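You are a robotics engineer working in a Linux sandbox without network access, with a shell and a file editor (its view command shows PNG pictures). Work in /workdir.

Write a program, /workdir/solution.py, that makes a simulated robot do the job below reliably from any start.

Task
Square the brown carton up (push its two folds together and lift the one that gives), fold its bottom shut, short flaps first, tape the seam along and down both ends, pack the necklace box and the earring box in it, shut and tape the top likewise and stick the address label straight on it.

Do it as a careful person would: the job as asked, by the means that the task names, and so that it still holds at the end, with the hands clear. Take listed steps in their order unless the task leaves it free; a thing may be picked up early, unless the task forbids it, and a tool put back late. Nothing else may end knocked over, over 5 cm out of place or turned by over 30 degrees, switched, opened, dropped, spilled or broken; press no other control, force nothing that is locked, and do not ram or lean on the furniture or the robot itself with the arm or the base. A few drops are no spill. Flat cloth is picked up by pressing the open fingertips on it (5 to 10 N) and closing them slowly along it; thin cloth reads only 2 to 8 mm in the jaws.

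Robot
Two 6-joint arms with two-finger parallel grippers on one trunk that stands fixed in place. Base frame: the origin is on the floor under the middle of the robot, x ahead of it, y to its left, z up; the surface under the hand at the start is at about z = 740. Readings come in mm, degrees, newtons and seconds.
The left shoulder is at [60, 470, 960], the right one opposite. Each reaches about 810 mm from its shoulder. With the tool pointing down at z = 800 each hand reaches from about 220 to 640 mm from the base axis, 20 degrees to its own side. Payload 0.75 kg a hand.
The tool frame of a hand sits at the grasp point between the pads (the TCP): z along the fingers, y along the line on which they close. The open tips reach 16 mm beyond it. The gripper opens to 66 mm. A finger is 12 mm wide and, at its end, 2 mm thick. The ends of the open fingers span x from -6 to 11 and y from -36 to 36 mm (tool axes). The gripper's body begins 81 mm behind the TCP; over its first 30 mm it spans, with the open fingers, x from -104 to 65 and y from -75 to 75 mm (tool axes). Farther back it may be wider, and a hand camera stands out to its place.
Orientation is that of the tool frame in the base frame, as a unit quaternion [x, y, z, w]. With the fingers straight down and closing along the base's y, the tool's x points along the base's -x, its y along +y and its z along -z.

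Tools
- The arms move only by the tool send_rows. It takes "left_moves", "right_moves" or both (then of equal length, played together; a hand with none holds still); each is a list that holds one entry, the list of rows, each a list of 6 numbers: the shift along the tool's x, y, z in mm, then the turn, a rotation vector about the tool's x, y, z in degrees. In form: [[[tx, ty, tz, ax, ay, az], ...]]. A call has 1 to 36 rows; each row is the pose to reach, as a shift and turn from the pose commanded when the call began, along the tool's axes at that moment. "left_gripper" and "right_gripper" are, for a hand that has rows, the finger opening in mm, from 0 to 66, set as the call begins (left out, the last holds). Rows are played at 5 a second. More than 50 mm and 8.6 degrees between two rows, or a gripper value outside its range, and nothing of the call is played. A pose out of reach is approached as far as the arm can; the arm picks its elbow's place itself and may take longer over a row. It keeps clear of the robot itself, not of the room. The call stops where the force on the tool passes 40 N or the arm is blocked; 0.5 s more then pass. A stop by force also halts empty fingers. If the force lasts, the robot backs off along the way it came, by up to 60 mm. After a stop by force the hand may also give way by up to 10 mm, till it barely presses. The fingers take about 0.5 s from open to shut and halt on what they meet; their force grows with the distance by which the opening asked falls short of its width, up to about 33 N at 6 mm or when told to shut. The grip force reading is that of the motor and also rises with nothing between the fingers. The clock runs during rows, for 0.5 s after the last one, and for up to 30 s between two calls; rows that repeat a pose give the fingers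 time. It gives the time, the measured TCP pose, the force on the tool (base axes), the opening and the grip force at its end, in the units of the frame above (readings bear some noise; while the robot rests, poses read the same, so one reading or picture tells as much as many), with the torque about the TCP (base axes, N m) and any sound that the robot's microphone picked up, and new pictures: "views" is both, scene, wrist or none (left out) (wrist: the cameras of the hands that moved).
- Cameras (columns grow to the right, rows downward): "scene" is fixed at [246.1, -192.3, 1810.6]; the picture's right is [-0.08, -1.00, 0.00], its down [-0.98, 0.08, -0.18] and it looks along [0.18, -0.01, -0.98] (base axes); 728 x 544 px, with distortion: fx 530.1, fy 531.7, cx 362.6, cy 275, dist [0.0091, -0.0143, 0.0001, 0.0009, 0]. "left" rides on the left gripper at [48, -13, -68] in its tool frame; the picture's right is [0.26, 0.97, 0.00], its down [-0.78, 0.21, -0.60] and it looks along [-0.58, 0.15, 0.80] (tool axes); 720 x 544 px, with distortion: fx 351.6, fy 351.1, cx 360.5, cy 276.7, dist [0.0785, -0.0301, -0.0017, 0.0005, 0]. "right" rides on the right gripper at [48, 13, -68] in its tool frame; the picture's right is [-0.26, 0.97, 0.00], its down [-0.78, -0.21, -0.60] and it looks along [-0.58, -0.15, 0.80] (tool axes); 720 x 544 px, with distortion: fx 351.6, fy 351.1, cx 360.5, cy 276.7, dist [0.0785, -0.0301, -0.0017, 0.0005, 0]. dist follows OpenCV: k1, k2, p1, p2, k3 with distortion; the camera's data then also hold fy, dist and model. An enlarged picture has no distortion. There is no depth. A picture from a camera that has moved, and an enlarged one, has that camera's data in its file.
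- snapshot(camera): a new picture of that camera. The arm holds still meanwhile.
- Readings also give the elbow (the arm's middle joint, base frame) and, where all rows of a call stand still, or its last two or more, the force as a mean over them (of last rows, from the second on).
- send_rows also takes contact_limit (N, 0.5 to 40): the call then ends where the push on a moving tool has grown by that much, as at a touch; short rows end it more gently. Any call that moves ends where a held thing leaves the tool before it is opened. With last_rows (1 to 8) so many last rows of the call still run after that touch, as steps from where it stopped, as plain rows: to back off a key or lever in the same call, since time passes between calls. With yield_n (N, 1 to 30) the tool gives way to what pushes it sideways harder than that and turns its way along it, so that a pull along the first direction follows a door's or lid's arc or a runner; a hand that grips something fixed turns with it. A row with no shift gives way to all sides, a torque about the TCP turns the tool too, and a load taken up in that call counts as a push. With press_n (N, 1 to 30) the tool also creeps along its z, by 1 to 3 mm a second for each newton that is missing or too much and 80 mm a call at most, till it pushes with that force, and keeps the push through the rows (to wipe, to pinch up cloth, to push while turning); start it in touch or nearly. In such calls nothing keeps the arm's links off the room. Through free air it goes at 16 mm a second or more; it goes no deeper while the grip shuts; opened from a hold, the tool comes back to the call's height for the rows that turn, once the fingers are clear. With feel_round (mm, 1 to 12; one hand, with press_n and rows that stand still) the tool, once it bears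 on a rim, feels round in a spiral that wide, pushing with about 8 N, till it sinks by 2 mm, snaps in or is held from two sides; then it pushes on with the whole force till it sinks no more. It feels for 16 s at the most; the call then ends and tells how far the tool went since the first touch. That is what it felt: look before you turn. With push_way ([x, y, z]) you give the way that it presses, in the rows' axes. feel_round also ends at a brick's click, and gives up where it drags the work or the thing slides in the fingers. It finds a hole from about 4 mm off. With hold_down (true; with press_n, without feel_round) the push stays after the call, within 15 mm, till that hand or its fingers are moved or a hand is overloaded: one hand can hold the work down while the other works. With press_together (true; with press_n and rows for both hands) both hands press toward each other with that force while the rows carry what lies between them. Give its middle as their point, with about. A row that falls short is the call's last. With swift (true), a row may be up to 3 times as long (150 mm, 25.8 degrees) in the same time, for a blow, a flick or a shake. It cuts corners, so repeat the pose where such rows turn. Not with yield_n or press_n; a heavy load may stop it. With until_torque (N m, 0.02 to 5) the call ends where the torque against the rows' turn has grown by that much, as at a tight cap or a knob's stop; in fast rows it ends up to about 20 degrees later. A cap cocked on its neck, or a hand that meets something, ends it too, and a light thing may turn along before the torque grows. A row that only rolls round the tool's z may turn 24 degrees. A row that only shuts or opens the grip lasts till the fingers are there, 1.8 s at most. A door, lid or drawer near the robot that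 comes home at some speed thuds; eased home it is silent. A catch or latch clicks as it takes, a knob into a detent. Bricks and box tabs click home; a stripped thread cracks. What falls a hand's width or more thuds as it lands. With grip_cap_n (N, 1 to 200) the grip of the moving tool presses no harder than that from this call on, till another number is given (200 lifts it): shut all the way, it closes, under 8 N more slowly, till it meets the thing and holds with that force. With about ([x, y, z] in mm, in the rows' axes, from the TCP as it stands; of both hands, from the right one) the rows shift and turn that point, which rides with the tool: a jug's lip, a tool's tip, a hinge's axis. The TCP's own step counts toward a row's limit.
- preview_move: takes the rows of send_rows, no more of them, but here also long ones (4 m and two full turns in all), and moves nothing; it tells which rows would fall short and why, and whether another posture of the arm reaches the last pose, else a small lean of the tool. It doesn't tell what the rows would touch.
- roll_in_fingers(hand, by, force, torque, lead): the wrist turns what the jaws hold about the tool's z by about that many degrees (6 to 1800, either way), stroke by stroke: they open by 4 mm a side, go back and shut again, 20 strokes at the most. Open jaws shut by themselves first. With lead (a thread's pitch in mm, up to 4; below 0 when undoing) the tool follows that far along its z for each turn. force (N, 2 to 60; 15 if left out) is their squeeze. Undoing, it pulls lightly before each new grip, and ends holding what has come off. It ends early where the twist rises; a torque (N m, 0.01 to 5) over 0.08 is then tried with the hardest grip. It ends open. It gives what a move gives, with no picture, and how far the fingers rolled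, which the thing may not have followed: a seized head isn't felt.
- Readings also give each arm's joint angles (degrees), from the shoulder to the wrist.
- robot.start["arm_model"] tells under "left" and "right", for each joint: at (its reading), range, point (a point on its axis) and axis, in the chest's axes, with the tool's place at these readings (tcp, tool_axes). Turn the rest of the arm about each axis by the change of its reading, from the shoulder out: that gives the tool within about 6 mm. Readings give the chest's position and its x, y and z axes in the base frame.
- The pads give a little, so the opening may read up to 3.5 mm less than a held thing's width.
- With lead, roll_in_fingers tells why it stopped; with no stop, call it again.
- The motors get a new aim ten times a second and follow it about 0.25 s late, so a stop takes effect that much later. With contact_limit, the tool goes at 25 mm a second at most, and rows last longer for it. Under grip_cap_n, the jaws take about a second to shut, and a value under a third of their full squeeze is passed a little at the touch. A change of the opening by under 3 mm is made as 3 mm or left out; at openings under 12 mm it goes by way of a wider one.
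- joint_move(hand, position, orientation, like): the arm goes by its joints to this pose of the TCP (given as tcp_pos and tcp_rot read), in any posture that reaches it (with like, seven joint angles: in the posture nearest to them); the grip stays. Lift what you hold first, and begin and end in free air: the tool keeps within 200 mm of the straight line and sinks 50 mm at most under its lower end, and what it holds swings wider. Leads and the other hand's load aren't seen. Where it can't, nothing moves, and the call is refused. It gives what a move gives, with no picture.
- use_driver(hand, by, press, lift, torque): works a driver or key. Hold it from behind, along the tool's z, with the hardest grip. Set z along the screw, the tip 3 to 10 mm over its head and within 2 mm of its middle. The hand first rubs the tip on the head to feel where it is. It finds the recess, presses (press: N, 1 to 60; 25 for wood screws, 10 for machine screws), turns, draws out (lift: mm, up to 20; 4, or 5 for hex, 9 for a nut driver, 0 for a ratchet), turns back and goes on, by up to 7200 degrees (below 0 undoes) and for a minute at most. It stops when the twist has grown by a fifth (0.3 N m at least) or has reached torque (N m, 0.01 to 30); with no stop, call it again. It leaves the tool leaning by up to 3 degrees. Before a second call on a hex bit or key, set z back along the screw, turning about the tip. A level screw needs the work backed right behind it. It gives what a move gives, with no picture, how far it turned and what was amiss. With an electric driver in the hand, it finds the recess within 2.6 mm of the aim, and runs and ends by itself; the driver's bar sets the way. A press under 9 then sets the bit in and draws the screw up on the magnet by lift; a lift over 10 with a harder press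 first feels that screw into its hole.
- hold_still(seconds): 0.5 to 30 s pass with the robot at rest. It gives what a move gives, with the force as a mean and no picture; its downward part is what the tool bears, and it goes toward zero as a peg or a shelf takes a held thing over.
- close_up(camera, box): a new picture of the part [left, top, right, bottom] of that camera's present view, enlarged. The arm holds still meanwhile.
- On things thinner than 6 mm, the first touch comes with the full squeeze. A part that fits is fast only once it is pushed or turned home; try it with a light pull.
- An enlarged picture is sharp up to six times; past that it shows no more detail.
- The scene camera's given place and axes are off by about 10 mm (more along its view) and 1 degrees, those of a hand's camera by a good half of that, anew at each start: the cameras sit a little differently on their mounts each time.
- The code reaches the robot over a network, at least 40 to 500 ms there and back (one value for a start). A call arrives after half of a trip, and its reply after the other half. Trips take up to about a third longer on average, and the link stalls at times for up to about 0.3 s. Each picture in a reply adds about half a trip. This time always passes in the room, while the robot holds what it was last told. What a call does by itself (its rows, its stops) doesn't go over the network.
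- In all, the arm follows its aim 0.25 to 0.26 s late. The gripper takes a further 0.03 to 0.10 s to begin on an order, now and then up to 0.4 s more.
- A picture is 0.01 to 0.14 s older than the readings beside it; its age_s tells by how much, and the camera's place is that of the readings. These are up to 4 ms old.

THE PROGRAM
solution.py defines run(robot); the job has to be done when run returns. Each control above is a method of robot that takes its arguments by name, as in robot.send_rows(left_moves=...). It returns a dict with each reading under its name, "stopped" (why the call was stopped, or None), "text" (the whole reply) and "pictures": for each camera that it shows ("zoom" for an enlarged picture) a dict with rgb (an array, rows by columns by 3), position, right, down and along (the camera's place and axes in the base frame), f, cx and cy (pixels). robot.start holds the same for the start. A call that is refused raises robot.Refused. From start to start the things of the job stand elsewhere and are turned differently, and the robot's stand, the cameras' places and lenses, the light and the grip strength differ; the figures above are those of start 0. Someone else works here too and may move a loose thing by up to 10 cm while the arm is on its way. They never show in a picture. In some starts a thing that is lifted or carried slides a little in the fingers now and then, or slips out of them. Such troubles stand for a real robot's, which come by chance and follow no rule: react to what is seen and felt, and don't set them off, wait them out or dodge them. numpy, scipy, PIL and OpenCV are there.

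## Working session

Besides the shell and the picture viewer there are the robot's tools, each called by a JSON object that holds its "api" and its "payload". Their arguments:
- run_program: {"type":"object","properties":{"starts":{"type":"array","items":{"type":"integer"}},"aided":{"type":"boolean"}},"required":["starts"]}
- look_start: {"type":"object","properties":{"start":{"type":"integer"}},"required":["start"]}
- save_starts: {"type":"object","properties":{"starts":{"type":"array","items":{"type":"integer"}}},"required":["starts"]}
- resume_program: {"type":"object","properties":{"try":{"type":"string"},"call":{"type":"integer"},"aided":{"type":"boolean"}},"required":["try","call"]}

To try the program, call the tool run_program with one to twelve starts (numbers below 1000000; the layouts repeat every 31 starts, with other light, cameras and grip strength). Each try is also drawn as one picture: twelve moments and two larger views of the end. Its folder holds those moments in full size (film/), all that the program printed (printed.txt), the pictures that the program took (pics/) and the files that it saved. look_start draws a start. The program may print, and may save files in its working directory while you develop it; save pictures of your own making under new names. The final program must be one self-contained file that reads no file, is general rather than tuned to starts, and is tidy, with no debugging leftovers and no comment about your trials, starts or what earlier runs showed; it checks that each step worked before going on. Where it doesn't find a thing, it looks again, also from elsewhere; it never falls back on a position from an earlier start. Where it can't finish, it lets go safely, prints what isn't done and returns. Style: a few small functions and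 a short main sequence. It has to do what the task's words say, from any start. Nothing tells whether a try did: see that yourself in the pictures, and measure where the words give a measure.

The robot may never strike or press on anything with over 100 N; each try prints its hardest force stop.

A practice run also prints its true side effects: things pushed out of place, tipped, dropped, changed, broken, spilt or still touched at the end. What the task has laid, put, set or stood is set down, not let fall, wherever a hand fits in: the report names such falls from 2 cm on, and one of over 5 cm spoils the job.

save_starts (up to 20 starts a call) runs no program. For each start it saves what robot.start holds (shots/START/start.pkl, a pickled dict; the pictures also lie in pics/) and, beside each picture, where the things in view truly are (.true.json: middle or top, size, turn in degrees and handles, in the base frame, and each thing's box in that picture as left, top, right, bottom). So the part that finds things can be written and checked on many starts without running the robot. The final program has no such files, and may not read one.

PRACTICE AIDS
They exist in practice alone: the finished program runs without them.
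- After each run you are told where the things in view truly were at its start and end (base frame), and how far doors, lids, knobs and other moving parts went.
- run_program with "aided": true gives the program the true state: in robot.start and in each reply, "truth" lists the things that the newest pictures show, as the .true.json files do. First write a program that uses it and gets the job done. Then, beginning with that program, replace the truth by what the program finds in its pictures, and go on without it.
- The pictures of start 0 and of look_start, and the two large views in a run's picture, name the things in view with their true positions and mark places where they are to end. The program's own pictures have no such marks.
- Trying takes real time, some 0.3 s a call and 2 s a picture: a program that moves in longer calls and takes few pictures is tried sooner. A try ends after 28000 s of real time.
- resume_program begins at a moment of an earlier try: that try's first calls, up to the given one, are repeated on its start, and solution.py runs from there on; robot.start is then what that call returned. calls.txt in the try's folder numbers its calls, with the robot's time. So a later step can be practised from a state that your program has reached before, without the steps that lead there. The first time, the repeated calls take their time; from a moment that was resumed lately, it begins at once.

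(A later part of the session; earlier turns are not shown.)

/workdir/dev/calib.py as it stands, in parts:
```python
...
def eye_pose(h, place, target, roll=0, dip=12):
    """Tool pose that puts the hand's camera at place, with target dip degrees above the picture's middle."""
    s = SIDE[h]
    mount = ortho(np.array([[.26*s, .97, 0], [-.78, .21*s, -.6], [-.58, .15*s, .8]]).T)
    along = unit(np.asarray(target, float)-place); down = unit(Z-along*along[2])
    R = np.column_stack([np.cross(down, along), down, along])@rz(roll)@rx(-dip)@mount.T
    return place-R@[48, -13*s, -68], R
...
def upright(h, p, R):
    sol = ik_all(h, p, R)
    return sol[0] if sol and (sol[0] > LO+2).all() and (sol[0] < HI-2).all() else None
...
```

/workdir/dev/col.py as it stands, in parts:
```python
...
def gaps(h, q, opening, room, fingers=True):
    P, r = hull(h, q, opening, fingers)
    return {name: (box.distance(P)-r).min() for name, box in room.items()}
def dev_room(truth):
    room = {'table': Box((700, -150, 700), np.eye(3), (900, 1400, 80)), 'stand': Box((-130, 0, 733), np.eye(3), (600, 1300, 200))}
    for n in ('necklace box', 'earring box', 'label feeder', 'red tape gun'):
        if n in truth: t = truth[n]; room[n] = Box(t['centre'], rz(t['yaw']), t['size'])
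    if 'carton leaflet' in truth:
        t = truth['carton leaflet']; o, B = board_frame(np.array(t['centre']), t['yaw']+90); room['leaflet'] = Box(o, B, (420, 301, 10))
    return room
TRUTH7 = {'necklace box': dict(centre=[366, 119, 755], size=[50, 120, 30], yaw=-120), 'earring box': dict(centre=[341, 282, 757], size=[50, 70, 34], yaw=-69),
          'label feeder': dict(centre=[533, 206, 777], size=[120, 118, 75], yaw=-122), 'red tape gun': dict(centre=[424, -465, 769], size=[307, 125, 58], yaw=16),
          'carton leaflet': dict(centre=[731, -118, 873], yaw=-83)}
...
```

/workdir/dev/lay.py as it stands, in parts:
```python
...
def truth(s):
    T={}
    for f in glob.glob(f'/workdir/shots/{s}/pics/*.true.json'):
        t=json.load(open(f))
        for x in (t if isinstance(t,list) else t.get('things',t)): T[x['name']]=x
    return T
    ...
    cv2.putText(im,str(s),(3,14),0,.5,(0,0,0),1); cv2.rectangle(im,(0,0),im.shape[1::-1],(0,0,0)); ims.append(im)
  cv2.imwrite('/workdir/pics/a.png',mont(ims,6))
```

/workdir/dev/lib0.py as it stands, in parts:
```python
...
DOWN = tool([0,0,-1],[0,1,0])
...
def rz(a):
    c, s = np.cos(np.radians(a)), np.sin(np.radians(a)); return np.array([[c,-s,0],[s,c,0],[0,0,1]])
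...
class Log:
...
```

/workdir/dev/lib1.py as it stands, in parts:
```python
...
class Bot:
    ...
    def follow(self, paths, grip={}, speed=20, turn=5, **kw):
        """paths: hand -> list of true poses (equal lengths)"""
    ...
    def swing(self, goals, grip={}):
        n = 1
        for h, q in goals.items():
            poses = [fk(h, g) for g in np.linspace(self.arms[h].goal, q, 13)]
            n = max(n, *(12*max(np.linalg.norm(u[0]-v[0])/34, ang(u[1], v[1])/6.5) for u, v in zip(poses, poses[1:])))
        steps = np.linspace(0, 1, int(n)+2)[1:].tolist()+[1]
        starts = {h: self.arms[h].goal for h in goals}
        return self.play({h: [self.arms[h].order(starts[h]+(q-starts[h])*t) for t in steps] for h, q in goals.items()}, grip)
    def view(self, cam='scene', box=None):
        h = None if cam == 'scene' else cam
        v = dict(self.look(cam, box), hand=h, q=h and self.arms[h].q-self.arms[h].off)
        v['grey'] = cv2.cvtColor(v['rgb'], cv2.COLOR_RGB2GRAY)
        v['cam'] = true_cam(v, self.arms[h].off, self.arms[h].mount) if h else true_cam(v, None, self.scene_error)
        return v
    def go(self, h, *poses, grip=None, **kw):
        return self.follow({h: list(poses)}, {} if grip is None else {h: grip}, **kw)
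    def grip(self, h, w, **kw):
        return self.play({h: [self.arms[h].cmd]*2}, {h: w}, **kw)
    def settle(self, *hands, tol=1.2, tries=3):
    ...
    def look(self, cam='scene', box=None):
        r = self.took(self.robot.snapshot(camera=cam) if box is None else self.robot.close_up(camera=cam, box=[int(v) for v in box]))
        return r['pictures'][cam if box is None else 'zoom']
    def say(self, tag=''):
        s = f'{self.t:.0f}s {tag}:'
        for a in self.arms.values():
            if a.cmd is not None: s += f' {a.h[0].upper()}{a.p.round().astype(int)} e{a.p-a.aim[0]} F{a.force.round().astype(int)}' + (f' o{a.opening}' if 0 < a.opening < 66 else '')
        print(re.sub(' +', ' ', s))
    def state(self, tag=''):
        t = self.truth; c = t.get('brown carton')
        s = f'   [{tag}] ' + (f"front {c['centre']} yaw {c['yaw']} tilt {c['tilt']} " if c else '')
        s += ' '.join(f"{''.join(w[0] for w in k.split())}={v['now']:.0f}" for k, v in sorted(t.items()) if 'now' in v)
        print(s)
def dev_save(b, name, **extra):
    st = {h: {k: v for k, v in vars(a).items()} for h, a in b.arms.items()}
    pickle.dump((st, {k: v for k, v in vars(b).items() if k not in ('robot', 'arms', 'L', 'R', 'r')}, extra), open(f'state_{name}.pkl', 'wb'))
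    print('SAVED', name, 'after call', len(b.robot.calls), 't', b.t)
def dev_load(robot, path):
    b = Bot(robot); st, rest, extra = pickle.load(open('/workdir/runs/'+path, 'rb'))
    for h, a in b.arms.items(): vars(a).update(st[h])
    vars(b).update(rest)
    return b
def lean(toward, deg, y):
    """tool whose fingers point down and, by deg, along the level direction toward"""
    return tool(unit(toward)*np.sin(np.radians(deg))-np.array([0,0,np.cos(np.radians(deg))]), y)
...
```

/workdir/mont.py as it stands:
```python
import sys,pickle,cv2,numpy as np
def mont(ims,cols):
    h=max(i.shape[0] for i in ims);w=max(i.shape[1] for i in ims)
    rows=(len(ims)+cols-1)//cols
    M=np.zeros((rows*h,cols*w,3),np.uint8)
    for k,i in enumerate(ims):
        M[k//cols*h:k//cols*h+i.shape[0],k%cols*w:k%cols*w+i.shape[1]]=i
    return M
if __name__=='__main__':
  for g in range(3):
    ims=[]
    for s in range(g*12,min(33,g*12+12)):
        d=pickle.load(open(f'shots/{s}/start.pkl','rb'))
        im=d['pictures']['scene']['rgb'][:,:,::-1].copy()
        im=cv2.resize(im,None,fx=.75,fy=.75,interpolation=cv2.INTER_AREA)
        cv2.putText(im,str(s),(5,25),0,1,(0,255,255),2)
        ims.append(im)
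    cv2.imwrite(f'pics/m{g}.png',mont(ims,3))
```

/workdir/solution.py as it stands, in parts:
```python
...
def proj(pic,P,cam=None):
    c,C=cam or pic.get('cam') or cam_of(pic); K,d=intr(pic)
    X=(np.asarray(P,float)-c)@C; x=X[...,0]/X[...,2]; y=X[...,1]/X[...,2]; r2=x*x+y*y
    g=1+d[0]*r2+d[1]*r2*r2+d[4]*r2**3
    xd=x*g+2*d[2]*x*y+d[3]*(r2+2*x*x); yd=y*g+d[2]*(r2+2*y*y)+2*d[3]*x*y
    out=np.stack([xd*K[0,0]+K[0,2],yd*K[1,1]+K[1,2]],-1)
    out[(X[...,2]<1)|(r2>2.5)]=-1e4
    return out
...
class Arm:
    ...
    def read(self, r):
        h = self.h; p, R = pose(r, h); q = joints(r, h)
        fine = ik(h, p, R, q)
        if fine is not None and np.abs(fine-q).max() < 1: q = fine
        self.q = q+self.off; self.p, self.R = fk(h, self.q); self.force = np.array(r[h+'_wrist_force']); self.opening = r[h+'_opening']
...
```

{"api": "resume_program", "payload": {"try": "010_start7", "call": 32, "aided": true}}

```text
start 7: the program ran to its end; ended at 163 s after 31 calls; force stops 1, the hardest at 40 N; side effects: carton is still touched; carton back is still touched; picture: runs/017_start7/film.png
truly, at the start (base frame, mm): brown carton middle [415.0, -60.0, 742.0], turned -89.0 degrees; necklace box middle [366.0, 119.0, 755.0], turned -120.0 degrees; brown carton inside top [371.0, -61.0, 818.0], turned -89.0 degrees; earring box middle [341.0, 282.0, 757.0], turned -69.0 degrees; address label middle [501.0, 226.0, 815.0], turned -122.0 degrees; label feeder middle [533.0, 206.0, 777.0], turned -122.0 degrees; brown carton left bottom flap middle [330.0, -32.0, 748.0], turned to 0.0 degrees (shut 90.0, open 0.0); brown carton front bottom flap middle [327.0, -62.0, 742.0], turned to 0.0 degrees (shut 90.0, open 0.0); brown carton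 left wall middle [415.0, -30.0, 748.0], turned to 2.0 degrees (shut 90.0, open 0.0); brown carton back bottom flap middle [330.0, -212.0, 751.0], turned to 0.0 degrees (shut 90.0, open 0.0); brown carton back wall middle [419.0, -210.0, 751.0], turned to 178.0 degrees (shut 90.0, open 0.0); brown carton left top flap middle [500.0, -28.0, 748.0], turned to 0.0 degrees (shut 90.0, open 0.0); brown carton front top flap middle [504.0, -58.0, 742.0], turned to 0.0 degrees (shut 90.0, open 0.0); brown carton back top flap middle [508.0, -208.0, 751.0], turned to 0.0 degrees (shut 90.0, open 0.0); duster middle [336.0, 502.0, 760.0], its own corners [[322.0, 521.0, 741.0], [285.0, 430.0, 746.0], [390.0, 440.0, 741.0], [392.0, 612.0, 741.0]], 18% lying open
truly, at the end (base frame, mm): necklace box middle [426.0, 289.0, 755.0], turned 180.0 degrees; brown carton inside top [379.0, -61.0, 819.0], turned -89.0 degrees; earring box middle [341.0, 282.0, 757.0], turned -69.0 degrees; address label middle [501.0, 226.0, 815.0], turned -122.0 degrees; brown carton back wall middle [427.0, -210.0, 751.0], turned to 178.0 degrees (shut 90.0, open 0.0); brown carton left wall middle [423.0, -30.0, 749.0], turned to 2.0 degrees (shut 90.0, open 0.0); brown carton left bottom flap middle [338.0, -32.0, 749.0], turned to 0.0 degrees (shut 90.0, open 0.0); brown carton back bottom flap middle [338.0, -212.0, 751.0], turned to 0.0 degrees (shut 90.0, open 0.0); brown carton front bottom flap middle [335.0, -62.0, 742.0], turned to 0.1 degrees (shut 90.0, open 0.0); brown carton left top flap middle [508.0, -28.0, 749.0], turned to 0.0 degrees (shut 90.0, open 0.0); brown carton back top flap middle [516.0, -208.0, 751.0], turned to 0.0 degrees (shut 90.0, open 0.0); brown carton front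 top flap middle [512.0, -58.0, 742.0], turned to 0.0 degrees (shut 90.0, open 0.0); red tape gun middle [424.0, -465.0, 769.0], turned 16.0 degrees; label feeder middle [533.0, 206.0, 777.0], turned -122.0 degrees; carton leaflet middle [731.0, -118.0, 873.0], turned -83.0 degrees; pen pot middle [795.0, -480.0, 789.0], turned 110.0 degrees
truly, parts that move: brown carton left bottom flap turns from 90 (shut) to 0 (open) degrees: 0 at the start, 0 to 0 on the way, 0 at the end; brown carton front bottom flap turns from 90 (shut) to 0 (open) degrees: 0 at the start, 0 to 0.1 on the way, 0.1 at the end; brown carton left wall turns from 90 (shut) to 0 (open) degrees: 2 at the start, 2 to 2 on the way, 2 at the end; brown carton back bottom flap turns from 90 (shut) to 0 (open) degrees: 0 at the start, 0 to 0 on the way, 0 at the end; brown carton back wall turns from 90 (shut) to 0 (open) degrees: 178 at the start, 178 to 178 on the way, 178 at the end; brown carton left top flap turns from 90 (shut) to 0 (open) degrees: 0 at the start, 0 to 0 on the way, 0 at the end; brown carton front top flap turns from 90 (shut) to 0 (open) degrees: 0 at the start, 0 to 0 on the way, 0 at the end; brown carton back top flap turns from 90 (shut) to 0 (open) degrees: 0 at the start, 0 to 0 on the way, 0 at the end
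119s gripped: L[367 119 763] e[ 1.1 -0.1 0.9] F[ 3 -4 0] o48.3 R[ 274 -580 1084] e[-1.2 1.4 0.1] F[ 1 0 -1]
{'name': 'necklace box', 'centre': [426.0, 289.0, 755.0], 'size': [50.0, 120.0, 30.0], 'yaw': 180.0, 'tilt': 0, 'foot_top_z': [740.0, 770.0]}
SAVED ready after call 19 t 147.9
153s : L[380 60 751] e[ 1.2 1.3 -0.4] F[-7 8 8] R[ 393 -299 778] e[-0.4 -0.4 0.6] F[ 9 3 -7]
   [] bbf=0 btf=0 bw=178 fbf=0 ftf=0 lbf=0 ltf=0 lw=2
155s (2, 2): L[381 58 751] e[1.7 3.9 0.5] F[-11 16 12] R[ 393 -293 779] e[ 0.4 -1.4 1.4] F[-7 -5 2]
   [] bbf=0 btf=0 bw=178 fbf=0 ftf=0 lbf=0 ltf=0 lw=2
156s (8, 4): L[386 56 752] e[6.6 7.7 0.8] F[-12 21 14] R[ 396 -294 779] e[ 2.6 -5.2 0.9] F[-10 -10 6]
   [] bbf=0 btf=0 bw=178 fbf=0 ftf=0 lbf=0 ltf=0 lw=2
158s (14, 8): L[388 54 751] e[ 9.3 12.1 0.6] F[-14 29 18] R[ 397 -295 778] e[ 4.1 -9.9 -0. ] F[-14 -18 12]
   [] bbf=0 btf=0 bw=178 fbf=0 ftf=0 lbf=0 ltf=0 lw=2
159s (14, 16): L[389 54 751] e[ 9.5 12. 0.6] F[-14 29 18] R[ 398 -295 777] e[ 5.4 -17.9 -0.4] F[-12 -27 14]
   [] bbf=0 btf=0 bw=178 fbf=0 ftf=0 lbf=0 ltf=0 lw=2
STOP 160.7 stopped in row 2 (right hand): the force on the tool passed its limit at 40 N (the readings are from after the stop); the commanded pose is now the measured one []
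162s (14, 22): L[390 54 752] e[ 0.4 -0. -0. ] F[-5 6 7] R[ 400 -296 777] e[ 0.4 -0.1 0.1] F[-3 -3 5]
   [] bbf=0 btf=0 bw=178 fbf=0 ftf=0 lbf=0 ltf=0 lw=2
```

```bash
cd /workdir && cat runs/017_start7/calls.txt | sed -n 48,54p; cat > dev/e7.py <<'E'
def run(robot):
    robot=Log(robot); b=dev_load(robot,'017_start7/state_ready.pkl')
    o=np.array([415,-60,740.]); C=rz(-89); ex,ey=C[:,0],C[:,1]
    P=lambda x,y,z:o+C@[x,y,z]
    RL=lean(ex,42,ex); RR=lean(-ex,27,-ex)
    tl=lambda x,z,y=0:(P(x,-30+y,z)-RL@[4,0,16],RL)
    tr=lambda x,z,y=0:(P(x,-30+y,z)-RR@[4,-33,16],RR)
    b.follow({'left':[tl(-114,0),tl(-109,0)],'right':[tr(268,8.5),tr(260,8.5)]},speed=5); b.settle('right',tol=.7); b.say()
    for l,r in ((2,2),(12,12)):
        ok=b.follow({'left':[tl(-106+l,-1,-l*.6)],'right':[tr(255-r,8.5,-r*.3)]},speed=3); b.say((l,r))
        if not ok: return
    for z in (4,8,14,22,35,50):
        ok=b.follow({'left':[tl(-106+12,-1,-7)],'right':[tr(255-14-(150-np.sqrt(150**2-z*z)),8.5+z,-4)]},speed=3); b.say(z); b.look(); b.state()
        if not ok: break
    b.look('left'); b.look('right')
E
./mk e7
```

```text
48 144.5 s send_rows
49 145.6 s send_rows
50 146.8 s send_rows
51 147.9 s send_rows
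52 149.9 s send_rows
53 151.0 s send_rows
54 152.2 s send_rows
```

{"api": "resume_program", "payload": {"try": "017_start7", "call": 51, "aided": true}}

```text
start 7: the program ran to its end; ended at 168 s after 20 calls; force stops 0; side effects: carton is still touched; carton right is still touched; carton back is still touched; picture: runs/018_start7/film.png
truly, at the start (base frame, mm): brown carton middle [415.0, -60.0, 742.0], turned -89.0 degrees; necklace box middle [366.0, 119.0, 755.0], turned -120.0 degrees; brown carton inside top [371.0, -61.0, 818.0], turned -89.0 degrees; earring box middle [341.0, 282.0, 757.0], turned -69.0 degrees; address label middle [501.0, 226.0, 815.0], turned -122.0 degrees; label feeder middle [533.0, 206.0, 777.0], turned -122.0 degrees; brown carton left bottom flap middle [330.0, -32.0, 748.0], turned to 0.0 degrees (shut 90.0, open 0.0); brown carton front bottom flap middle [327.0, -62.0, 742.0], turned to 0.0 degrees (shut 90.0, open 0.0); brown carton left wall middle [415.0, -30.0, 748.0], turned to 2.0 degrees (shut 90.0, open 0.0); brown carton back bottom flap middle [330.0, -212.0, 751.0], turned to 0.0 degrees (shut 90.0, open 0.0); brown carton back wall middle [419.0, -210.0, 751.0], turned to 178.0 degrees (shut 90.0, open 0.0); brown carton left top flap middle [500.0, -28.0, 748.0], turned to 0.0 degrees (shut 90.0, open 0.0); brown carton front top flap middle [504.0, -58.0, 742.0], turned to 0.0 degrees (shut 90.0, open 0.0); brown carton back top flap middle [508.0, -208.0, 751.0], turned to 0.0 degrees (shut 90.0, open 0.0); duster middle [336.0, 502.0, 760.0], its own corners [[322.0, 521.0, 741.0], [285.0, 430.0, 746.0], [390.0, 440.0, 741.0], [392.0, 612.0, 741.0]], 18% lying open
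truly, at the end (base frame, mm): brown carton middle [420.0, -59.0, 742.0], turned -89.0 degrees; necklace box middle [426.0, 289.0, 755.0], turned 180.0 degrees; brown carton inside top [376.0, -60.0, 819.0], turned -89.0 degrees; earring box middle [341.0, 282.0, 757.0], turned -69.0 degrees; address label middle [501.0, 226.0, 815.0], turned -122.0 degrees; brown carton right wall middle [422.0, -235.0, 769.0], turned to 20.9 degrees (shut 90.0, open 0.0); brown carton left wall middle [420.0, -24.0, 773.0], turned to 20.9 degrees (shut 90.0, open 0.0); brown carton back wall middle [422.0, -200.0, 799.0], turned to 159.1 degrees (shut 90.0, open 0.0); brown carton right bottom flap middle [337.0, -236.0, 768.0], turned to -0.0 degrees (shut 90.0, open 0.0); brown carton left bottom flap middle [335.0, -25.0, 773.0], turned to 0.0 degrees (shut 90.0, open 0.0); brown carton back bottom flap middle [333.0, -201.0, 799.0], turned to 0.0 degrees (shut 90.0, open 0.0); brown carton front bottom flap middle [331.0, -60.0, 742.0], turned to 0.0 degrees (shut 90.0, open 0.0); brown carton right top flap middle [507.0, -234.0, 768.0], turned to -0.0 degrees (shut 90.0, open 0.0); brown carton left top flap middle [505.0, -23.0, 773.0], turned to 0.0 degrees (shut 90.0, open 0.0); brown carton back top flap middle [510.0, -199.0, 799.0], turned to 0.0 degrees (shut 90.0, open 0.0); brown carton front top flap middle [509.0, -59.0, 742.0], turned to 0.0 degrees (shut 90.0, open 0.0)
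truly, parts that move: brown carton left bottom flap turns from 90 (shut) to 0 (open) degrees: 0 at the start, 0 to 0 on the way, 0 at the end; brown carton front bottom flap turns from 90 (shut) to 0 (open) degrees: 0 at the start, 0 to 0 on the way, 0 at the end; brown carton left wall turns from 90 (shut) to 0 (open) degrees: 2 at the start, 2 to 20.9 on the way, 20.9 at the end; brown carton back bottom flap turns from 90 (shut) to 0 (open) degrees: 0 at the start, 0 to 0 on the way, 0 at the end; brown carton back wall turns from 90 (shut) to 0 (open) degrees: 178 at the start, 159.1 to 178 on the way, 159.1 at the end; brown carton left top flap turns from 90 (shut) to 0 (open) degrees: 0 at the start, 0 to 0 on the way, 0 at the end; brown carton front top flap turns from 90 (shut) to 0 (open) degrees: 0 at the start, 0 to 0 on the way, 0 at the end; brown carton back top flap turns from 90 (shut) to 0 (open) degrees: 0 at the start, 0 to 0 on the way, 0 at the end
153s : L[380 60 751] e[ 1.4 0.8 -0.4] F[-8 8 8] R[ 393 -298 778] e[-0.2 -0.2 -0.2] F[10 3 -7]
155s (2, 2): L[380 59 752] e[2.6 5. 0.7] F[-11 16 11] R[ 392 -292 778] e[-0.2 -1.1 -0.1] F[-1 -2 -1]
157s (12, 12): L[384 56 752] e[11.7 12.1 0.8] F[-8 25 16] R[ 395 -294 777] e[ 5.3 -12.2 -0.4] F[ 3 -16 2]
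158s 4: L[384 56 752] e[11.9 11.8 0.8] F[-10 25 16] R[ 393 -294 778] e[ 4.7 -14.2 -3.9] F[ 9 -16 -8]
   [] bbf=0 btf=0 bw=178 fbf=0 ftf=0 lbf=0 ltf=0 lw=2
159s 8: L[384 56 752] e[12.2 11.6 0.7] F[-10 25 15] R[ 392 -293 781] e[ 2.8 -14.3 -4.5] F[ -2 -15 -8]
   [] bbf=0 btf=0 bw=176 fbf=0 ftf=0 lbf=0 ltf=0 lw=4
161s 14: L[385 55 752] e[12.5 11.4 0.6] F[-8 24 16] R[ 393 -293 787] e[ 4.1 -14.6 -4.7] F[ 2 -16 -9]
   [] bbf=0 btf=0 bw=174 fbf=0 ftf=0 lbf=0 ltf=0 lw=6
163s 22: L[385 55 752] e[12.6 11.2 0.6] F[-7 23 14] R[ 394 -292 795] e[ 4.9 -14.7 -4.4] F[ -2 -17 -8]
   [] bbf=0 btf=0 bw=171 fbf=0 ftf=0 lbf=0 ltf=0 lw=9
165s 35: L[385 55 752] e[12.8 10.9 0.6] F[-7 24 14] R[ 394 -290 809] e[ 5.2 -14.8 -3.7] F[ -2 -18 -6]
   [] bbf=0 btf=0 bw=166 fbf=0 ftf=0 lbf=0 ltf=0 lw=14 rbf=-0 rtf=-0
167s 50: L[385 55 752] e[12.9 10.8 0.6] F[-6 24 15] R[ 394 -285 825] e[ 5.3 -14.4 -2.7] F[ -3 -16 -4]
   [] front [420.0, -59.0, 742.0] yaw -89.0 tilt 0 bbf=0 btf=0 bw=159 fbf=0 ftf=0 lbf=0 ltf=0 lw=21 rbf=-0 rtf=-0
```

```bash
cd /workdir
cat > dev/e8.py <<'E'
def run(robot):
    robot=Log(robot); b=dev_load(robot,'017_start7/state_ready.pkl')
    o=np.array([415,-60,740.]); C=rz(-89); ex,ey=C[:,0],C[:,1]
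    P=lambda x,y,z:o+C@[x,y,z]
    RL=lean(ex,42,ex); RR=lean(-ex,27,-ex)
    tl=lambda x,z,y=0:(P(x,-30+y,z)-RL@[4,0,16],RL)
    tr=lambda x,z,y=0:(P(x,-30+y,z)-RR@[4,-33,16],RR)
    def arc(th,push): return tr(105+150*np.cos(np.radians(th))-push,3.5+150*np.sin(np.radians(th)))
    b.follow({'left':[tl(-114,0),tl(-109,0)],'right':[tr(268,8.5),tr(260,8.5)]},speed=5); b.settle('right',tol=.7)
    b.follow({'left':[tl(-104,-1),tl(-94,-1,-7)],'right':[tr(253,8.5),tr(243,8.5,-4)]},speed=3); b.say()
    b.follow({'left':[tl(-94,-1,-7)]*3,'right':[arc(t,14) for t in (5,10,15)]},speed=4); b.say(); b.look(); b.state()
    b.follow({'left':[tl(-106+l,-1,-l*.6) for l in (10,8,6)],'right':[arc(t,p) for t,p in ((22,12),(30,9),(40,6))]},speed=8); b.say(); b.look(); b.state()
    b.go('right',*[arc(t,5) for t in (50,60)],speed=10); b.say(); b.look(); b.state()
    b.go('right',*[arc(t,3) for t in (70,80,89)],speed=10); b.say(); b.look(); b.state(); b.look('right')
    dev_save(b,'up')
    for t in (80,70,55):
        b.go('right',arc(t,-2),speed=10); b.say(t); b.look(); b.state()
    b.look('right'); b.look('left')
E
./mk e8
```

```text
(no output)
```

{"api": "resume_program", "payload": {"try": "017_start7", "call": 51, "aided": true}}

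```text
start 7: the program ran to its end; ended at 174 s after 22 calls; force stops 0; side effects: carton right is still touched; carton back is still touched; carton left is still touched; picture: runs/019_start7/film.png
truly, at the start (base frame, mm): brown carton middle [415.0, -60.0, 742.0], turned -89.0 degrees; necklace box middle [366.0, 119.0, 755.0], turned -120.0 degrees; brown carton inside top [371.0, -61.0, 818.0], turned -89.0 degrees; earring box middle [341.0, 282.0, 757.0], turned -69.0 degrees; address label middle [501.0, 226.0, 815.0], turned -122.0 degrees; label feeder middle [533.0, 206.0, 777.0], turned -122.0 degrees; brown carton left bottom flap middle [330.0, -32.0, 748.0], turned to 0.0 degrees (shut 90.0, open 0.0); brown carton front bottom flap middle [327.0, -62.0, 742.0], turned to 0.0 degrees (shut 90.0, open 0.0); brown carton left wall middle [415.0, -30.0, 748.0], turned to 2.0 degrees (shut 90.0, open 0.0); brown carton back bottom flap middle [330.0, -212.0, 751.0], turned to 0.0 degrees (shut 90.0, open 0.0); brown carton back wall middle [419.0, -210.0, 751.0], turned to 178.0 degrees (shut 90.0, open 0.0); brown carton left top flap middle [500.0, -28.0, 748.0], turned to 0.0 degrees (shut 90.0, open 0.0); brown carton front top flap middle [504.0, -58.0, 742.0], turned to 0.0 degrees (shut 90.0, open 0.0); brown carton back top flap middle [508.0, -208.0, 751.0], turned to 0.0 degrees (shut 90.0, open 0.0); duster middle [336.0, 502.0, 760.0], its own corners [[322.0, 521.0, 741.0], [285.0, 430.0, 746.0], [390.0, 440.0, 741.0], [392.0, 612.0, 741.0]], 18% lying open
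truly, at the end (base frame, mm): brown carton middle [415.0, -62.0, 742.0], turned -88.0 degrees; necklace box middle [426.0, 289.0, 755.0], turned 180.0 degrees; earring box middle [341.0, 282.0, 757.0], turned -69.0 degrees; address label middle [501.0, 226.0, 815.0], turned -122.0 degrees; brown carton left wall middle [414.0, 3.0, 807.0], turned to 56.3 degrees (shut 90.0, open 0.0); brown carton back wall middle [418.0, -145.0, 870.0], turned to 123.7 degrees (shut 90.0, open 0.0); brown carton left bottom flap middle [329.0, 0.0, 807.0], turned to 0.0 degrees (shut 90.0, open 0.0); brown carton right wall middle [420.0, -210.0, 805.0], turned to 56.3 degrees (shut 90.0, open 0.0); brown carton back bottom flap middle [329.0, -148.0, 870.0], turned to 0.0 degrees (shut 90.0, open 0.0); brown carton right bottom flap middle [335.0, -213.0, 805.0], turned to -0.0 degrees (shut 90.0, open 0.0); brown carton front bottom flap middle [327.0, -65.0, 742.0], turned to 0.2 degrees (shut 90.0, open 0.0); brown carton left top flap middle [499.0, 5.0, 807.0], turned to 0.0 degrees (shut 90.0, open 0.0); brown carton back top flap middle [507.0, -143.0, 870.0], turned to 0.0 degrees (shut 90.0, open 0.0); brown carton right top flap middle [504.0, -208.0, 805.0], turned to -0.0 degrees (shut 90.0, open 0.0); brown carton front top flap middle [504.0, -60.0, 742.0], turned to 0.0 degrees (shut 90.0, open 0.0); label feeder middle [533.0, 206.0, 777.0], turned -122.0 degrees
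truly, parts that move: brown carton left bottom flap turns from 90 (shut) to 0 (open) degrees: 0 at the start, 0 to 0 on the way, 0 at the end; brown carton front bottom flap turns from 90 (shut) to 0 (open) degrees: 0 at the start, 0 to 0.2 on the way, 0.2 at the end; brown carton left wall turns from 90 (shut) to 0 (open) degrees: 2 at the start, 2 to 91.8 on the way, 56.3 at the end; brown carton back bottom flap turns from 90 (shut) to 0 (open) degrees: 0 at the start, 0 to 0 on the way, 0 at the end; brown carton back wall turns from 90 (shut) to 0 (open) degrees: 178 at the start, 88.2 to 178 on the way, 123.7 at the end; brown carton left top flap turns from 90 (shut) to 0 (open) degrees: 0 at the start, 0 to 0 on the way, 0 at the end; brown carton front top flap turns from 90 (shut) to 0 (open) degrees: 0 at the start, 0 to 0 on the way, 0 at the end; brown carton back top flap turns from 90 (shut) to 0 (open) degrees: 0 at the start, 0 to 0 on the way, 0 at the end
156s : L[383 56 752] e[11.2 11.8 0.7] F[-12 28 16] R[ 394 -294 778] e[ 4.7 -12.6 -0.2] F[ 10 -13 -1]
159s : L[384 55 752] e[11.9 11.2 0.7] F[-9 25 15] R[ 396 -290 807] e[ 3.2 -16. -4.1] F[ -2 -19 -5]
   [] front [420.0, -59.0, 742.0] yaw -89.0 tilt 0 bbf=0 btf=0 bw=167 fbf=0 ftf=0 lbf=0 ltf=0 lw=13 rbf=-0 rtf=-0 rw=13
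162s : L[384 56 752] e[8.4 6.3 0.9] F[ 4 2 -2] R[ 396 -258 871] e[ 3.7 -6.2 1.5] F[-1 -9 -4]
   [] front [420.0, -58.0, 742.0] yaw -89.0 tilt 0 bbf=0 btf=0 bw=140 fbf=0 ftf=0 lbf=0 ltf=0 lw=40 rbf=-0 rtf=-0 rw=40
164s : L[384 57 752] e[8. 6.5 0.9] F[ 5 2 -2] R[ 394 -216 905] e[ 1.9 -2.2 2.8] F[-1 -5 -5]
   [] front [420.0, -59.0, 742.0] yaw -89.0 tilt 0 bbf=0 btf=0 bw=118 fbf=0 ftf=0 lbf=0 ltf=0 lw=62 rbf=-0 rtf=-0 rw=62
167s : L[380 54 752] e[5. 3.8 1.2] F[ 5 0 -2] R[ 391 -146 924] e[ 0.6 -2.9 1. ] F[-12 -12 4]
   [] front [417.0, -62.0, 743.0] yaw -89.0 tilt 1 bbf=0 btf=0 bw=88 fbf=0 lbf=0 ltf=0 lw=92 rbf=-0 rtf=-0 rw=92
SAVED up after call 14 t 167.3
169s 80: L[379 53 752] e[3.5 3.2 1.1] F[ 5 -3 -3] R[ 391 -172 922] e[ 0.1 -0.8 1.8] F[11 8 0]
   [] front [416.0, -63.0, 742.0] yaw -89.0 tilt 0 bbf=0 btf=0 bw=98 fbf=0 lbf=0 ltf=0 lw=82 rbf=-0 rtf=-0 rw=82
171s 70: L[378 53 752] e[3. 3. 1.] F[ 5 -2 -3] R[ 392 -196 916] e[0.2 0.1 2.3] F[11 5 1]
   [] front [416.0, -63.0, 742.0] yaw -88.0 tilt 0 bbf=0 btf=0 bw=108 fbf=0 lbf=0 ltf=0 lw=72 rbf=-0 rtf=-0 rw=72
173s 55: L[378 53 752] e[2.5 2.5 1.1] F[ 3 -1 -3] R[ 392 -232 898] e[ 0.4 -0.7 2.3] F[13 3 -1]
   [] front [416.0, -62.0, 742.0] yaw -88.0 tilt 0 bbf=0 btf=0 bw=124 fbf=0 ftf=0 lbf=0 ltf=0 lw=56 rbf=-0 rtf=-0 rw=56
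```

```bash
cd /workdir && cat > dev/e9.py <<'E'
def run(robot):
    robot=Log(robot); b=dev_load(robot,'019_start7/state_up.pkl')
    o=np.array([416,-61,740.]); C=rz(-89); ex,ey=C[:,0],C[:,1]
    P=lambda x,y,z:o+C@[x,y,z]
    RL=lean(ex,42,ex); RR=lean(-ex,27,-ex)
    tl=lambda x,z,y=0:(P(x,-30+y,z)-RL@[4,0,16],RL)
    tr=lambda x,z,y=0:(P(x,-30+y,z)-RR@[4,-33,16],RR)
    def arc(th,down): return tr(105+(150-down)*np.cos(np.radians(th)),3.5+(150-down)*np.sin(np.radians(th)))
    def rep(t):
        b.look(); w=b.truth; print(t,b.R.force.round(),(b.R.p-b.R.aim[0]).round(),w['brown carton']['centre'],w['brown carton']['tilt'],[w[k]['now'] for k in ('left wall','right wall') if k in w])
    b.go('right',arc(89,6)); b.go('left',tl(-130,10),tl(-170,120),tl(-240,200)); rep('left away')
    for t in (105,120): b.go('right',arc(t,5),speed=10); rep(t)
    dev_save(b,'over')
    for t in (105,90,75,60,45,30): b.go('right',arc(t,-1),speed=10); rep(t)
    b.look('right')
E
./mk e9
```

```text
(no output)
```

{"api": "resume_program", "payload": {"try": "019_start7", "call": 65, "aided": true}}

```text
start 7: the program crashed; ended at 169 s after 1 calls; force stops 0; side effects: carton right is still touched; carton back is still touched; carton left bottom is still touched; picture: runs/020_start7/film.png
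truly, at the start (base frame, mm): brown carton middle [415.0, -60.0, 742.0], turned -89.0 degrees; necklace box middle [366.0, 119.0, 755.0], turned -120.0 degrees; brown carton inside top [371.0, -61.0, 818.0], turned -89.0 degrees; earring box middle [341.0, 282.0, 757.0], turned -69.0 degrees; address label middle [501.0, 226.0, 815.0], turned -122.0 degrees; label feeder middle [533.0, 206.0, 777.0], turned -122.0 degrees; brown carton left bottom flap middle [330.0, -32.0, 748.0], turned to 0.0 degrees (shut 90.0, open 0.0); brown carton front bottom flap middle [327.0, -62.0, 742.0], turned to 0.0 degrees (shut 90.0, open 0.0); brown carton left wall middle [415.0, -30.0, 748.0], turned to 2.0 degrees (shut 90.0, open 0.0); brown carton back bottom flap middle [330.0, -212.0, 751.0], turned to 0.0 degrees (shut 90.0, open 0.0); brown carton back wall middle [419.0, -210.0, 751.0], turned to 178.0 degrees (shut 90.0, open 0.0); brown carton left top flap middle [500.0, -28.0, 748.0], turned to 0.0 degrees (shut 90.0, open 0.0); brown carton front top flap middle [504.0, -58.0, 742.0], turned to 0.0 degrees (shut 90.0, open 0.0); brown carton back top flap middle [508.0, -208.0, 751.0], turned to 0.0 degrees (shut 90.0, open 0.0); duster middle [336.0, 502.0, 760.0], its own corners [[322.0, 521.0, 741.0], [285.0, 430.0, 746.0], [390.0, 440.0, 741.0], [392.0, 612.0, 741.0]], 18% lying open
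truly, at the end (base frame, mm): brown carton middle [417.0, -62.0, 743.0], turned -89.0 degrees; necklace box middle [426.0, 289.0, 755.0], turned 180.0 degrees; brown carton inside top [373.0, -64.0, 820.0], turned -89.0 degrees; earring box middle [341.0, 282.0, 757.0], turned -69.0 degrees; address label middle [501.0, 226.0, 815.0], turned -122.0 degrees; brown carton left wall middle [415.0, 46.0, 821.0], turned to 92.0 degrees (shut 90.0, open 0.0); brown carton left bottom flap middle [330.0, 44.0, 821.0], turned to 0.0 degrees (shut 90.0, open 0.0); brown carton back wall middle [417.0, -58.0, 897.0], turned to 88.0 degrees (shut 90.0, open 0.0); brown carton back bottom flap middle [328.0, -61.0, 897.0], turned to 0.0 degrees (shut 90.0, open 0.0); brown carton right wall middle [420.0, -167.0, 819.0], turned to 92.0 degrees (shut 90.0, open 0.0); brown carton right bottom flap middle [335.0, -169.0, 819.0], turned to -0.0 degrees (shut 90.0, open 0.0); brown carton front bottom flap middle [329.0, -64.0, 743.0], turned to 0.1 degrees (shut 90.0, open 0.0); brown carton left top flap middle [500.0, 49.0, 821.0], turned to 0.0 degrees (shut 90.0, open 0.0); brown carton back top flap middle [506.0, -56.0, 897.0], turned to 0.0 degrees (shut 90.0, open 0.0); brown carton right top flap middle [505.0, -165.0, 819.0], turned to -0.0 degrees (shut 90.0, open 0.0); label feeder middle [533.0, 206.0, 777.0], turned -122.0 degrees
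truly, parts that move: brown carton left bottom flap turns from 90 (shut) to 0 (open) degrees: 0 at the start, 0 to 0 on the way, 0 at the end; brown carton front bottom flap turns from 90 (shut) to 0 (open) degrees: 0 at the start, 0 to 0.1 on the way, 0.1 at the end; brown carton left wall turns from 90 (shut) to 0 (open) degrees: 2 at the start, 2 to 92 on the way, 92 at the end; brown carton back bottom flap turns from 90 (shut) to 0 (open) degrees: 0 at the start, 0 to 0 on the way, 0 at the end; brown carton back wall turns from 90 (shut) to 0 (open) degrees: 178 at the start, 88 to 178 on the way, 88 at the end; brown carton left top flap turns from 90 (shut) to 0 (open) degrees: 0 at the start, 0 to 0 on the way, 0 at the end; brown carton front top flap turns from 90 (shut) to 0 (open) degrees: 0 at the start, 0 to 0 on the way, 0 at the end; brown carton back top flap turns from 90 (shut) to 0 (open) degrees: 0 at the start, 0 to 0 on the way, 0 at the end
Traceback (most recent call last):
  File "solution.py", line 394, in run
    b.go('right',arc(89,6)); b.go('left',tl(-130,10),tl(-170,120),tl(-240,200)); rep('left away')
                             ~~~~^^^^^^^^^^^^^^^^^^^^^^^^^^^^^^^^^^^^^^^^^^^^^^
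  File "solution.py", line 201, in go
    return self.follow({h: list(poses)}, {} if grip is None else {h: grip}, **kw)
           ~~~~~~~~~~~^^^^^^^^^^^^^^^^^^^^^^^^^^^^^^^^^^^^^^^^^^^^^^^^^^^^^^^^^^^
  File "solution.py", line 183, in follow
    if q is None or (q < LO).any() or (q > HI).any(): raise RuntimeError(f'{h} cannot reach {p} {q}')
                                                      ^^^^^^^^^^^^^^^^^^^^^^^^^^^^^^^^^^^^^^^^^^^^^^^
RuntimeError: left cannot reach [377.6 189.1 951.9] [ 25.    5.8 114.7  50.7  50.9 175.7]
```

```bash
cd /workdir && sed -i "s/b.go('left',tl(-130,10),tl(-170,120),tl(-240,200)); rep/b.go('left',tl(-130,10),tl(-160,90)); b.swing({'left':b.L.goal+[-25,-30,0,0,0,-40]}); rep/" dev/e9.py && ./mk e9
```

```text
(no output)
```

{"api": "resume_program", "payload": {"try": "019_start7", "call": 65, "aided": true}}

```text
start 7: the program ran to its end; ended at 191 s after 21 calls; force stops 0; side effects: carton back is still touched; picture: runs/021_start7/film.png
truly, at the start (base frame, mm): brown carton middle [415.0, -60.0, 742.0], turned -89.0 degrees; necklace box middle [366.0, 119.0, 755.0], turned -120.0 degrees; brown carton inside top [371.0, -61.0, 818.0], turned -89.0 degrees; earring box middle [341.0, 282.0, 757.0], turned -69.0 degrees; address label middle [501.0, 226.0, 815.0], turned -122.0 degrees; label feeder middle [533.0, 206.0, 777.0], turned -122.0 degrees; brown carton left bottom flap middle [330.0, -32.0, 748.0], turned to 0.0 degrees (shut 90.0, open 0.0); brown carton front bottom flap middle [327.0, -62.0, 742.0], turned to 0.0 degrees (shut 90.0, open 0.0); brown carton left wall middle [415.0, -30.0, 748.0], turned to 2.0 degrees (shut 90.0, open 0.0); brown carton back bottom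 flap middle [330.0, -212.0, 751.0], turned to 0.0 degrees (shut 90.0, open 0.0); brown carton back wall middle [419.0, -210.0, 751.0], turned to 178.0 degrees (shut 90.0, open 0.0); brown carton left top flap middle [500.0, -28.0, 748.0], turned to 0.0 degrees (shut 90.0, open 0.0); brown carton front top flap middle [504.0, -58.0, 742.0], turned to 0.0 degrees (shut 90.0, open 0.0); brown carton back top flap middle [508.0, -208.0, 751.0], turned to 0.0 degrees (shut 90.0, open 0.0); duster middle [336.0, 502.0, 760.0], its own corners [[322.0, 521.0, 741.0], [285.0, 430.0, 746.0], [390.0, 440.0, 741.0], [392.0, 612.0, 741.0]], 18% lying open
truly, at the end (base frame, mm): brown carton middle [419.0, -55.0, 742.0], turned -89.0 degrees; necklace box middle [426.0, 289.0, 755.0], turned 180.0 degrees; brown carton inside top [374.0, -56.0, 818.0], turned -89.0 degrees; earring box middle [341.0, 282.0, 757.0], turned -69.0 degrees; address label middle [501.0, 226.0, 815.0], turned -122.0 degrees; brown carton right wall middle [421.0, -216.0, 793.0], turned to 43.0 degrees (shut 90.0, open 0.0); brown carton right bottom flap middle [336.0, -217.0, 793.0], turned to -0.0 degrees (shut 90.0, open 0.0); brown carton back wall middle [421.0, -165.0, 848.0], turned to 137.0 degrees (shut 90.0, open 0.0); brown carton back bottom flap middle [332.0, -166.0, 848.0], turned to 0.0 degrees (shut 90.0, open 0.0); brown carton right top flap middle [506.0, -215.0, 793.0], turned to -0.0 degrees (shut 90.0, open 0.0); brown carton back top flap middle [509.0, -163.0, 848.0], turned to 0.0 degrees (shut 90.0, open 0.0); red tape gun middle [424.0, -465.0, 769.0], turned 16.0 degrees; brown carton front bottom flap middle [330.0, -56.0, 742.0], turned to 0.1 degrees (shut 90.0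, open 0.0); brown carton front top flap middle [508.0, -54.0, 742.0], turned to 0.0 degrees (shut 90.0, open 0.0); brown carton left wall middle [418.0, -4.0, 796.0], turned to 43.0 degrees (shut 90.0, open 0.0); brown carton left bottom flap middle [333.0, -5.0, 796.0], turned to 0.0 degrees (shut 90.0, open 0.0)
truly, parts that move: brown carton left bottom flap turns from 90 (shut) to 0 (open) degrees: 0 at the start, 0 to 0 on the way, 0 at the end; brown carton front bottom flap turns from 90 (shut) to 0 (open) degrees: 0 at the start, 0 to 0.1 on the way, 0.1 at the end; brown carton left wall turns from 90 (shut) to 0 (open) degrees: 2 at the start, 2 to 121.7 on the way, 43 at the end; brown carton back bottom flap turns from 90 (shut) to 0 (open) degrees: 0 at the start, 0 to 0 on the way, 0 at the end; brown carton back wall turns from 90 (shut) to 0 (open) degrees: 178 at the start, 58.3 to 178 on the way, 137 at the end; brown carton left top flap turns from 90 (shut) to 0 (open) degrees: 0 at the start, 0 to 0 on the way, 0 at the end; brown carton front top flap turns from 90 (shut) to 0 (open) degrees: 0 at the start, 0 to 0 on the way, 0 at the end; brown carton back top flap turns from 90 (shut) to 0 (open) degrees: 0 at the start, 0 to 0 on the way, 0 at the end
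left away [ 2.  2. 14.] [0. 1. 7.] [417.0, -62.0, 742.0] 0 [91.5, 91.5]
105 [-9. -8.  6.] [-0.  2.  5.] [417.0, -62.0, 742.0] 0 [107.3, 107.3]
120 [-9. -8.  3.] [-1.  2.  4.] [417.0, -62.0, 742.0] 0 [121.7, 121.7]
SAVED over after call 8 t 178.3
105 [12. 10. -2.] [-1.  1. -1.] [417.0, -61.0, 742.0] 0 [106.9, 106.9]
90 [11.  7. -1.] [-0.  1.  0.] [417.0, -61.0, 742.0] 0 [91.6, 91.6]
75 [12.  7. -1.] [-0.  1.  1.] [417.0, -61.0, 742.0] 0 [76.5, 76.5]
60 [12.  5.  0.] [-0.  2.  2.] [417.0, -61.0, 742.0] 0 [62.0, 62.0]
45 [2. 1. 6.] [-1.  1. -1.] [418.0, -57.0, 742.0] 0 [48.6, 48.6]
30 [ 2. -1.  5.] [-1.  1.  0.] [419.0, -55.0, 742.0] 0 [43.1, 43.1]
```

```bash
cd /workdir
cat > dev/e10.py <<'E'
def over(yaw): return rz(yaw)@DOWN
def run(robot):
    robot=Log(robot); b=dev_load(robot,'010_start7/state_cal.pkl')
    G=lambda x,y,z:np.array([424,-465,740.])+rz(16)@[x,y,z]
    views=[]
    for place,target,roll in ((G(20,-20,260),G(60,-20,0),0),(G(130,-25,190),G(131,-25,0),0),(G(40,150,110),G(120,-30,25),0),(G(-130,120,130),G(-70,-10,25),0)):
        for roll in (0,90,-90,180):
            q=upright('right',*eye_pose('right',place,target+[1,0,0],roll,15))
            if q is not None and min(gaps('right',q,66,dev_room(TRUTH7)).values())>15: break
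        else: print('none'); continue
        b.swing({'right':q+[0,-15,0,0,0,0]}); b.swing({'right':q}); views.append(b.view('right')); b.swing({'right':q+[0,-15,0,0,0,0]})
    pickle.dump(views,open('views.pkl','wb'))
    A=G(-55,-18,32); R=over(16+180)
    b.swing({'right':upright('right',A+100*Z,R)},{'right':66}); b.go('right',(A,R)); b.settle('right'); b.grip('right',0); b.grip('right',0); b.say('gripped'); b.look(); print(b.truth['red tape gun'])
    b.go('right',(A+60*Z,R),speed=8); b.say('lift'); b.look(); print(b.truth['red tape gun']); b.look('right')
    dev_save(b,'gun')
E
./mk e10
```

```text
(no output)
```

{"api": "resume_program", "payload": {"try": "010_start7", "call": 32, "aided": true}}

```text
start 7: the program ran to its end; ended at 151 s after 27 calls; force stops 0; side effects: tape gun is still touched; picture: runs/022_start7/film.png
truly, at the start (base frame, mm): brown carton middle [415.0, -60.0, 742.0], turned -89.0 degrees; necklace box middle [366.0, 119.0, 755.0], turned -120.0 degrees; brown carton inside top [371.0, -61.0, 818.0], turned -89.0 degrees; earring box middle [341.0, 282.0, 757.0], turned -69.0 degrees; address label middle [501.0, 226.0, 815.0], turned -122.0 degrees; label feeder middle [533.0, 206.0, 777.0], turned -122.0 degrees; brown carton left bottom flap middle [330.0, -32.0, 748.0], turned to 0.0 degrees (shut 90.0, open 0.0); brown carton front bottom flap middle [327.0, -62.0, 742.0], turned to 0.0 degrees (shut 90.0, open 0.0); brown carton left wall middle [415.0, -30.0, 748.0], turned to 2.0 degrees (shut 90.0, open 0.0); brown carton back bottom flap middle [330.0, -212.0, 751.0], turned to 0.0 degrees (shut 90.0, open 0.0); brown carton back wall middle [419.0, -210.0, 751.0], turned to 178.0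 degrees (shut 90.0, open 0.0); brown carton left top flap middle [500.0, -28.0, 748.0], turned to 0.0 degrees (shut 90.0, open 0.0); brown carton front top flap middle [504.0, -58.0, 742.0], turned to 0.0 degrees (shut 90.0, open 0.0); brown carton back top flap middle [508.0, -208.0, 751.0], turned to 0.0 degrees (shut 90.0, open 0.0); duster middle [336.0, 502.0, 760.0], its own corners [[322.0, 521.0, 741.0], [285.0, 430.0, 746.0], [390.0, 440.0, 741.0], [392.0, 612.0, 741.0]], 18% lying open
truly, at the end (base frame, mm): necklace box middle [366.0, 119.0, 755.0], turned -120.0 degrees; brown carton inside top [371.0, -61.0, 818.0], turned -89.0 degrees; earring box middle [341.0, 282.0, 757.0], turned -69.0 degrees; address label middle [501.0, 226.0, 815.0], turned -122.0 degrees; red tape gun middle [420.0, -464.0, 809.0], turned 16.0 degrees; brown carton right bottom flap middle [335.0, -242.0, 744.0], turned to -0.0 degrees (shut 90.0, open 0.0); brown carton back bottom flap middle [330.0, -212.0, 751.0], turned to 0.0 degrees (shut 90.0, open 0.0); brown carton back wall middle [419.0, -210.0, 751.0], turned to 178.0 degrees (shut 90.0, open 0.0); brown carton back top flap middle [508.0, -208.0, 751.0], turned to 0.0 degrees (shut 90.0, open 0.0); duster middle [336.0, 502.0, 760.0], its own corners [[322.0, 521.0, 741.0], [285.0, 430.0, 746.0], [390.0, 440.0, 741.0], [392.0, 612.0, 741.0]], 18% lying open; silver dip jar middle [385.0, 650.0, 770.0], turned -90.0 degrees; wax pot middle [225.0, 655.0, 765.0], turned -90.0 degrees; polish bottle middle [395.0, 740.0, 781.0], turned -90.0 degrees; pen pot middle [795.0, -480.0, 789.0], turned 110.0 degrees; care kit leaflet middle [614.0, 685.0, 873.0], turned -90.0 degrees; brown carton front bottom flap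 middle [327.0, -62.0, 742.0], turned to 0.0 degrees (shut 90.0, open 0.0)
truly, parts that move: brown carton left bottom flap turns from 90 (shut) to 0 (open) degrees: 0 at the start, 0 to 0 on the way, 0 at the end; brown carton front bottom flap turns from 90 (shut) to 0 (open) degrees: 0 at the start, 0 to 0 on the way, 0 at the end; brown carton left wall turns from 90 (shut) to 0 (open) degrees: 2 at the start, 2 to 2 on the way, 2 at the end; brown carton back bottom flap turns from 90 (shut) to 0 (open) degrees: 0 at the start, 0 to 0 on the way, 0 at the end; brown carton back wall turns from 90 (shut) to 0 (open) degrees: 178 at the start, 178 to 178 on the way, 178 at the end; brown carton left top flap turns from 90 (shut) to 0 (open) degrees: 0 at the start, 0 to 0 on the way, 0 at the end; brown carton front top flap turns from 90 (shut) to 0 (open) degrees: 0 at the start, 0 to 0 on the way, 0 at the end; brown carton back top flap turns from 90 (shut) to 0 (open) degrees: 0 at the start, 0 to 0 on the way, 0 at the end
148s gripped: L[ 299 518 1084] e[-2.6 0.4 0.5] F[1 1 1] R[ 375 -499 773] e[-0.9 -1.1 1.3] F[-3 0 -3] o21.9
{'name': 'red tape gun', 'centre': [424.0, -464.0, 769.0], 'size': [307.0, 125.0, 58.0], 'yaw': 16.0, 'tilt': 0, 'foot_top_z': [740.0, 799.0], 'handles': [[339.0, -507.0, 769.0]]}
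151s lift: L[ 299 518 1084] e[-2.7 0.4 0.5] F[2 1 1] R[ 372 -499 827] e[-4.5 -1.1 -4.7] F[ 0 0 -14] o21.9
{'name': 'red tape gun', 'centre': [420.0, -464.0, 809.0], 'size': [307.0, 125.0, 58.0], 'yaw': 16.0, 'tilt': 16, 'foot_top_z': [737.0, 881.0], 'handles': [[338.0, -505.0, 835.0]]}
SAVED gun after call 27 t 150.6
```

```bash
cd /workdir && cat > /tmp/t.py <<'E'
exec(open('/workdir/solution.py').read())
import sys; sys.path.insert(0,'/workdir')
from mont import mont
V=pickle.load(open('/workdir/runs/022_start7/views.pkl','rb')); print(len(V))
ims=[];S=2
for v,z in ((V[0],58),(V[0],43),(V[1],58),(V[1],2)):
    u,w=np.meshgrid(np.arange(360*S),np.arange(170*S))
    P=np.dstack([u/S-180,85-w/S,np.full(u.shape,float(z))])@rz(16).T+[424,-465,740]; uv=proj(v,P).astype(np.float32)
    im=cv2.remap(v['rgb'][...,::-1].copy(),uv[...,0],uv[...,1],cv2.INTER_LINEAR)
    im=cv2.convertScaleAbs(im,alpha=1.3)
    for x in range(-150,151,50):
        for y in (-50,0,50): cv2.drawMarker(im,((x+180)*S,(85-y)*S),(255,255,0),0,7)
    cv2.putText(im,f'z={z}',(3,14),0,.5,(0,255,255),2); ims.append(im)
ims+=[cv2.convertScaleAbs(v['rgb'][:340,:,::-1].copy(),alpha=1.3) for v in V[2:]]
cv2.imwrite('/workdir/pics/a.png',mont(ims,2))
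E
python3 /tmp/t.py
```

```text
4
```

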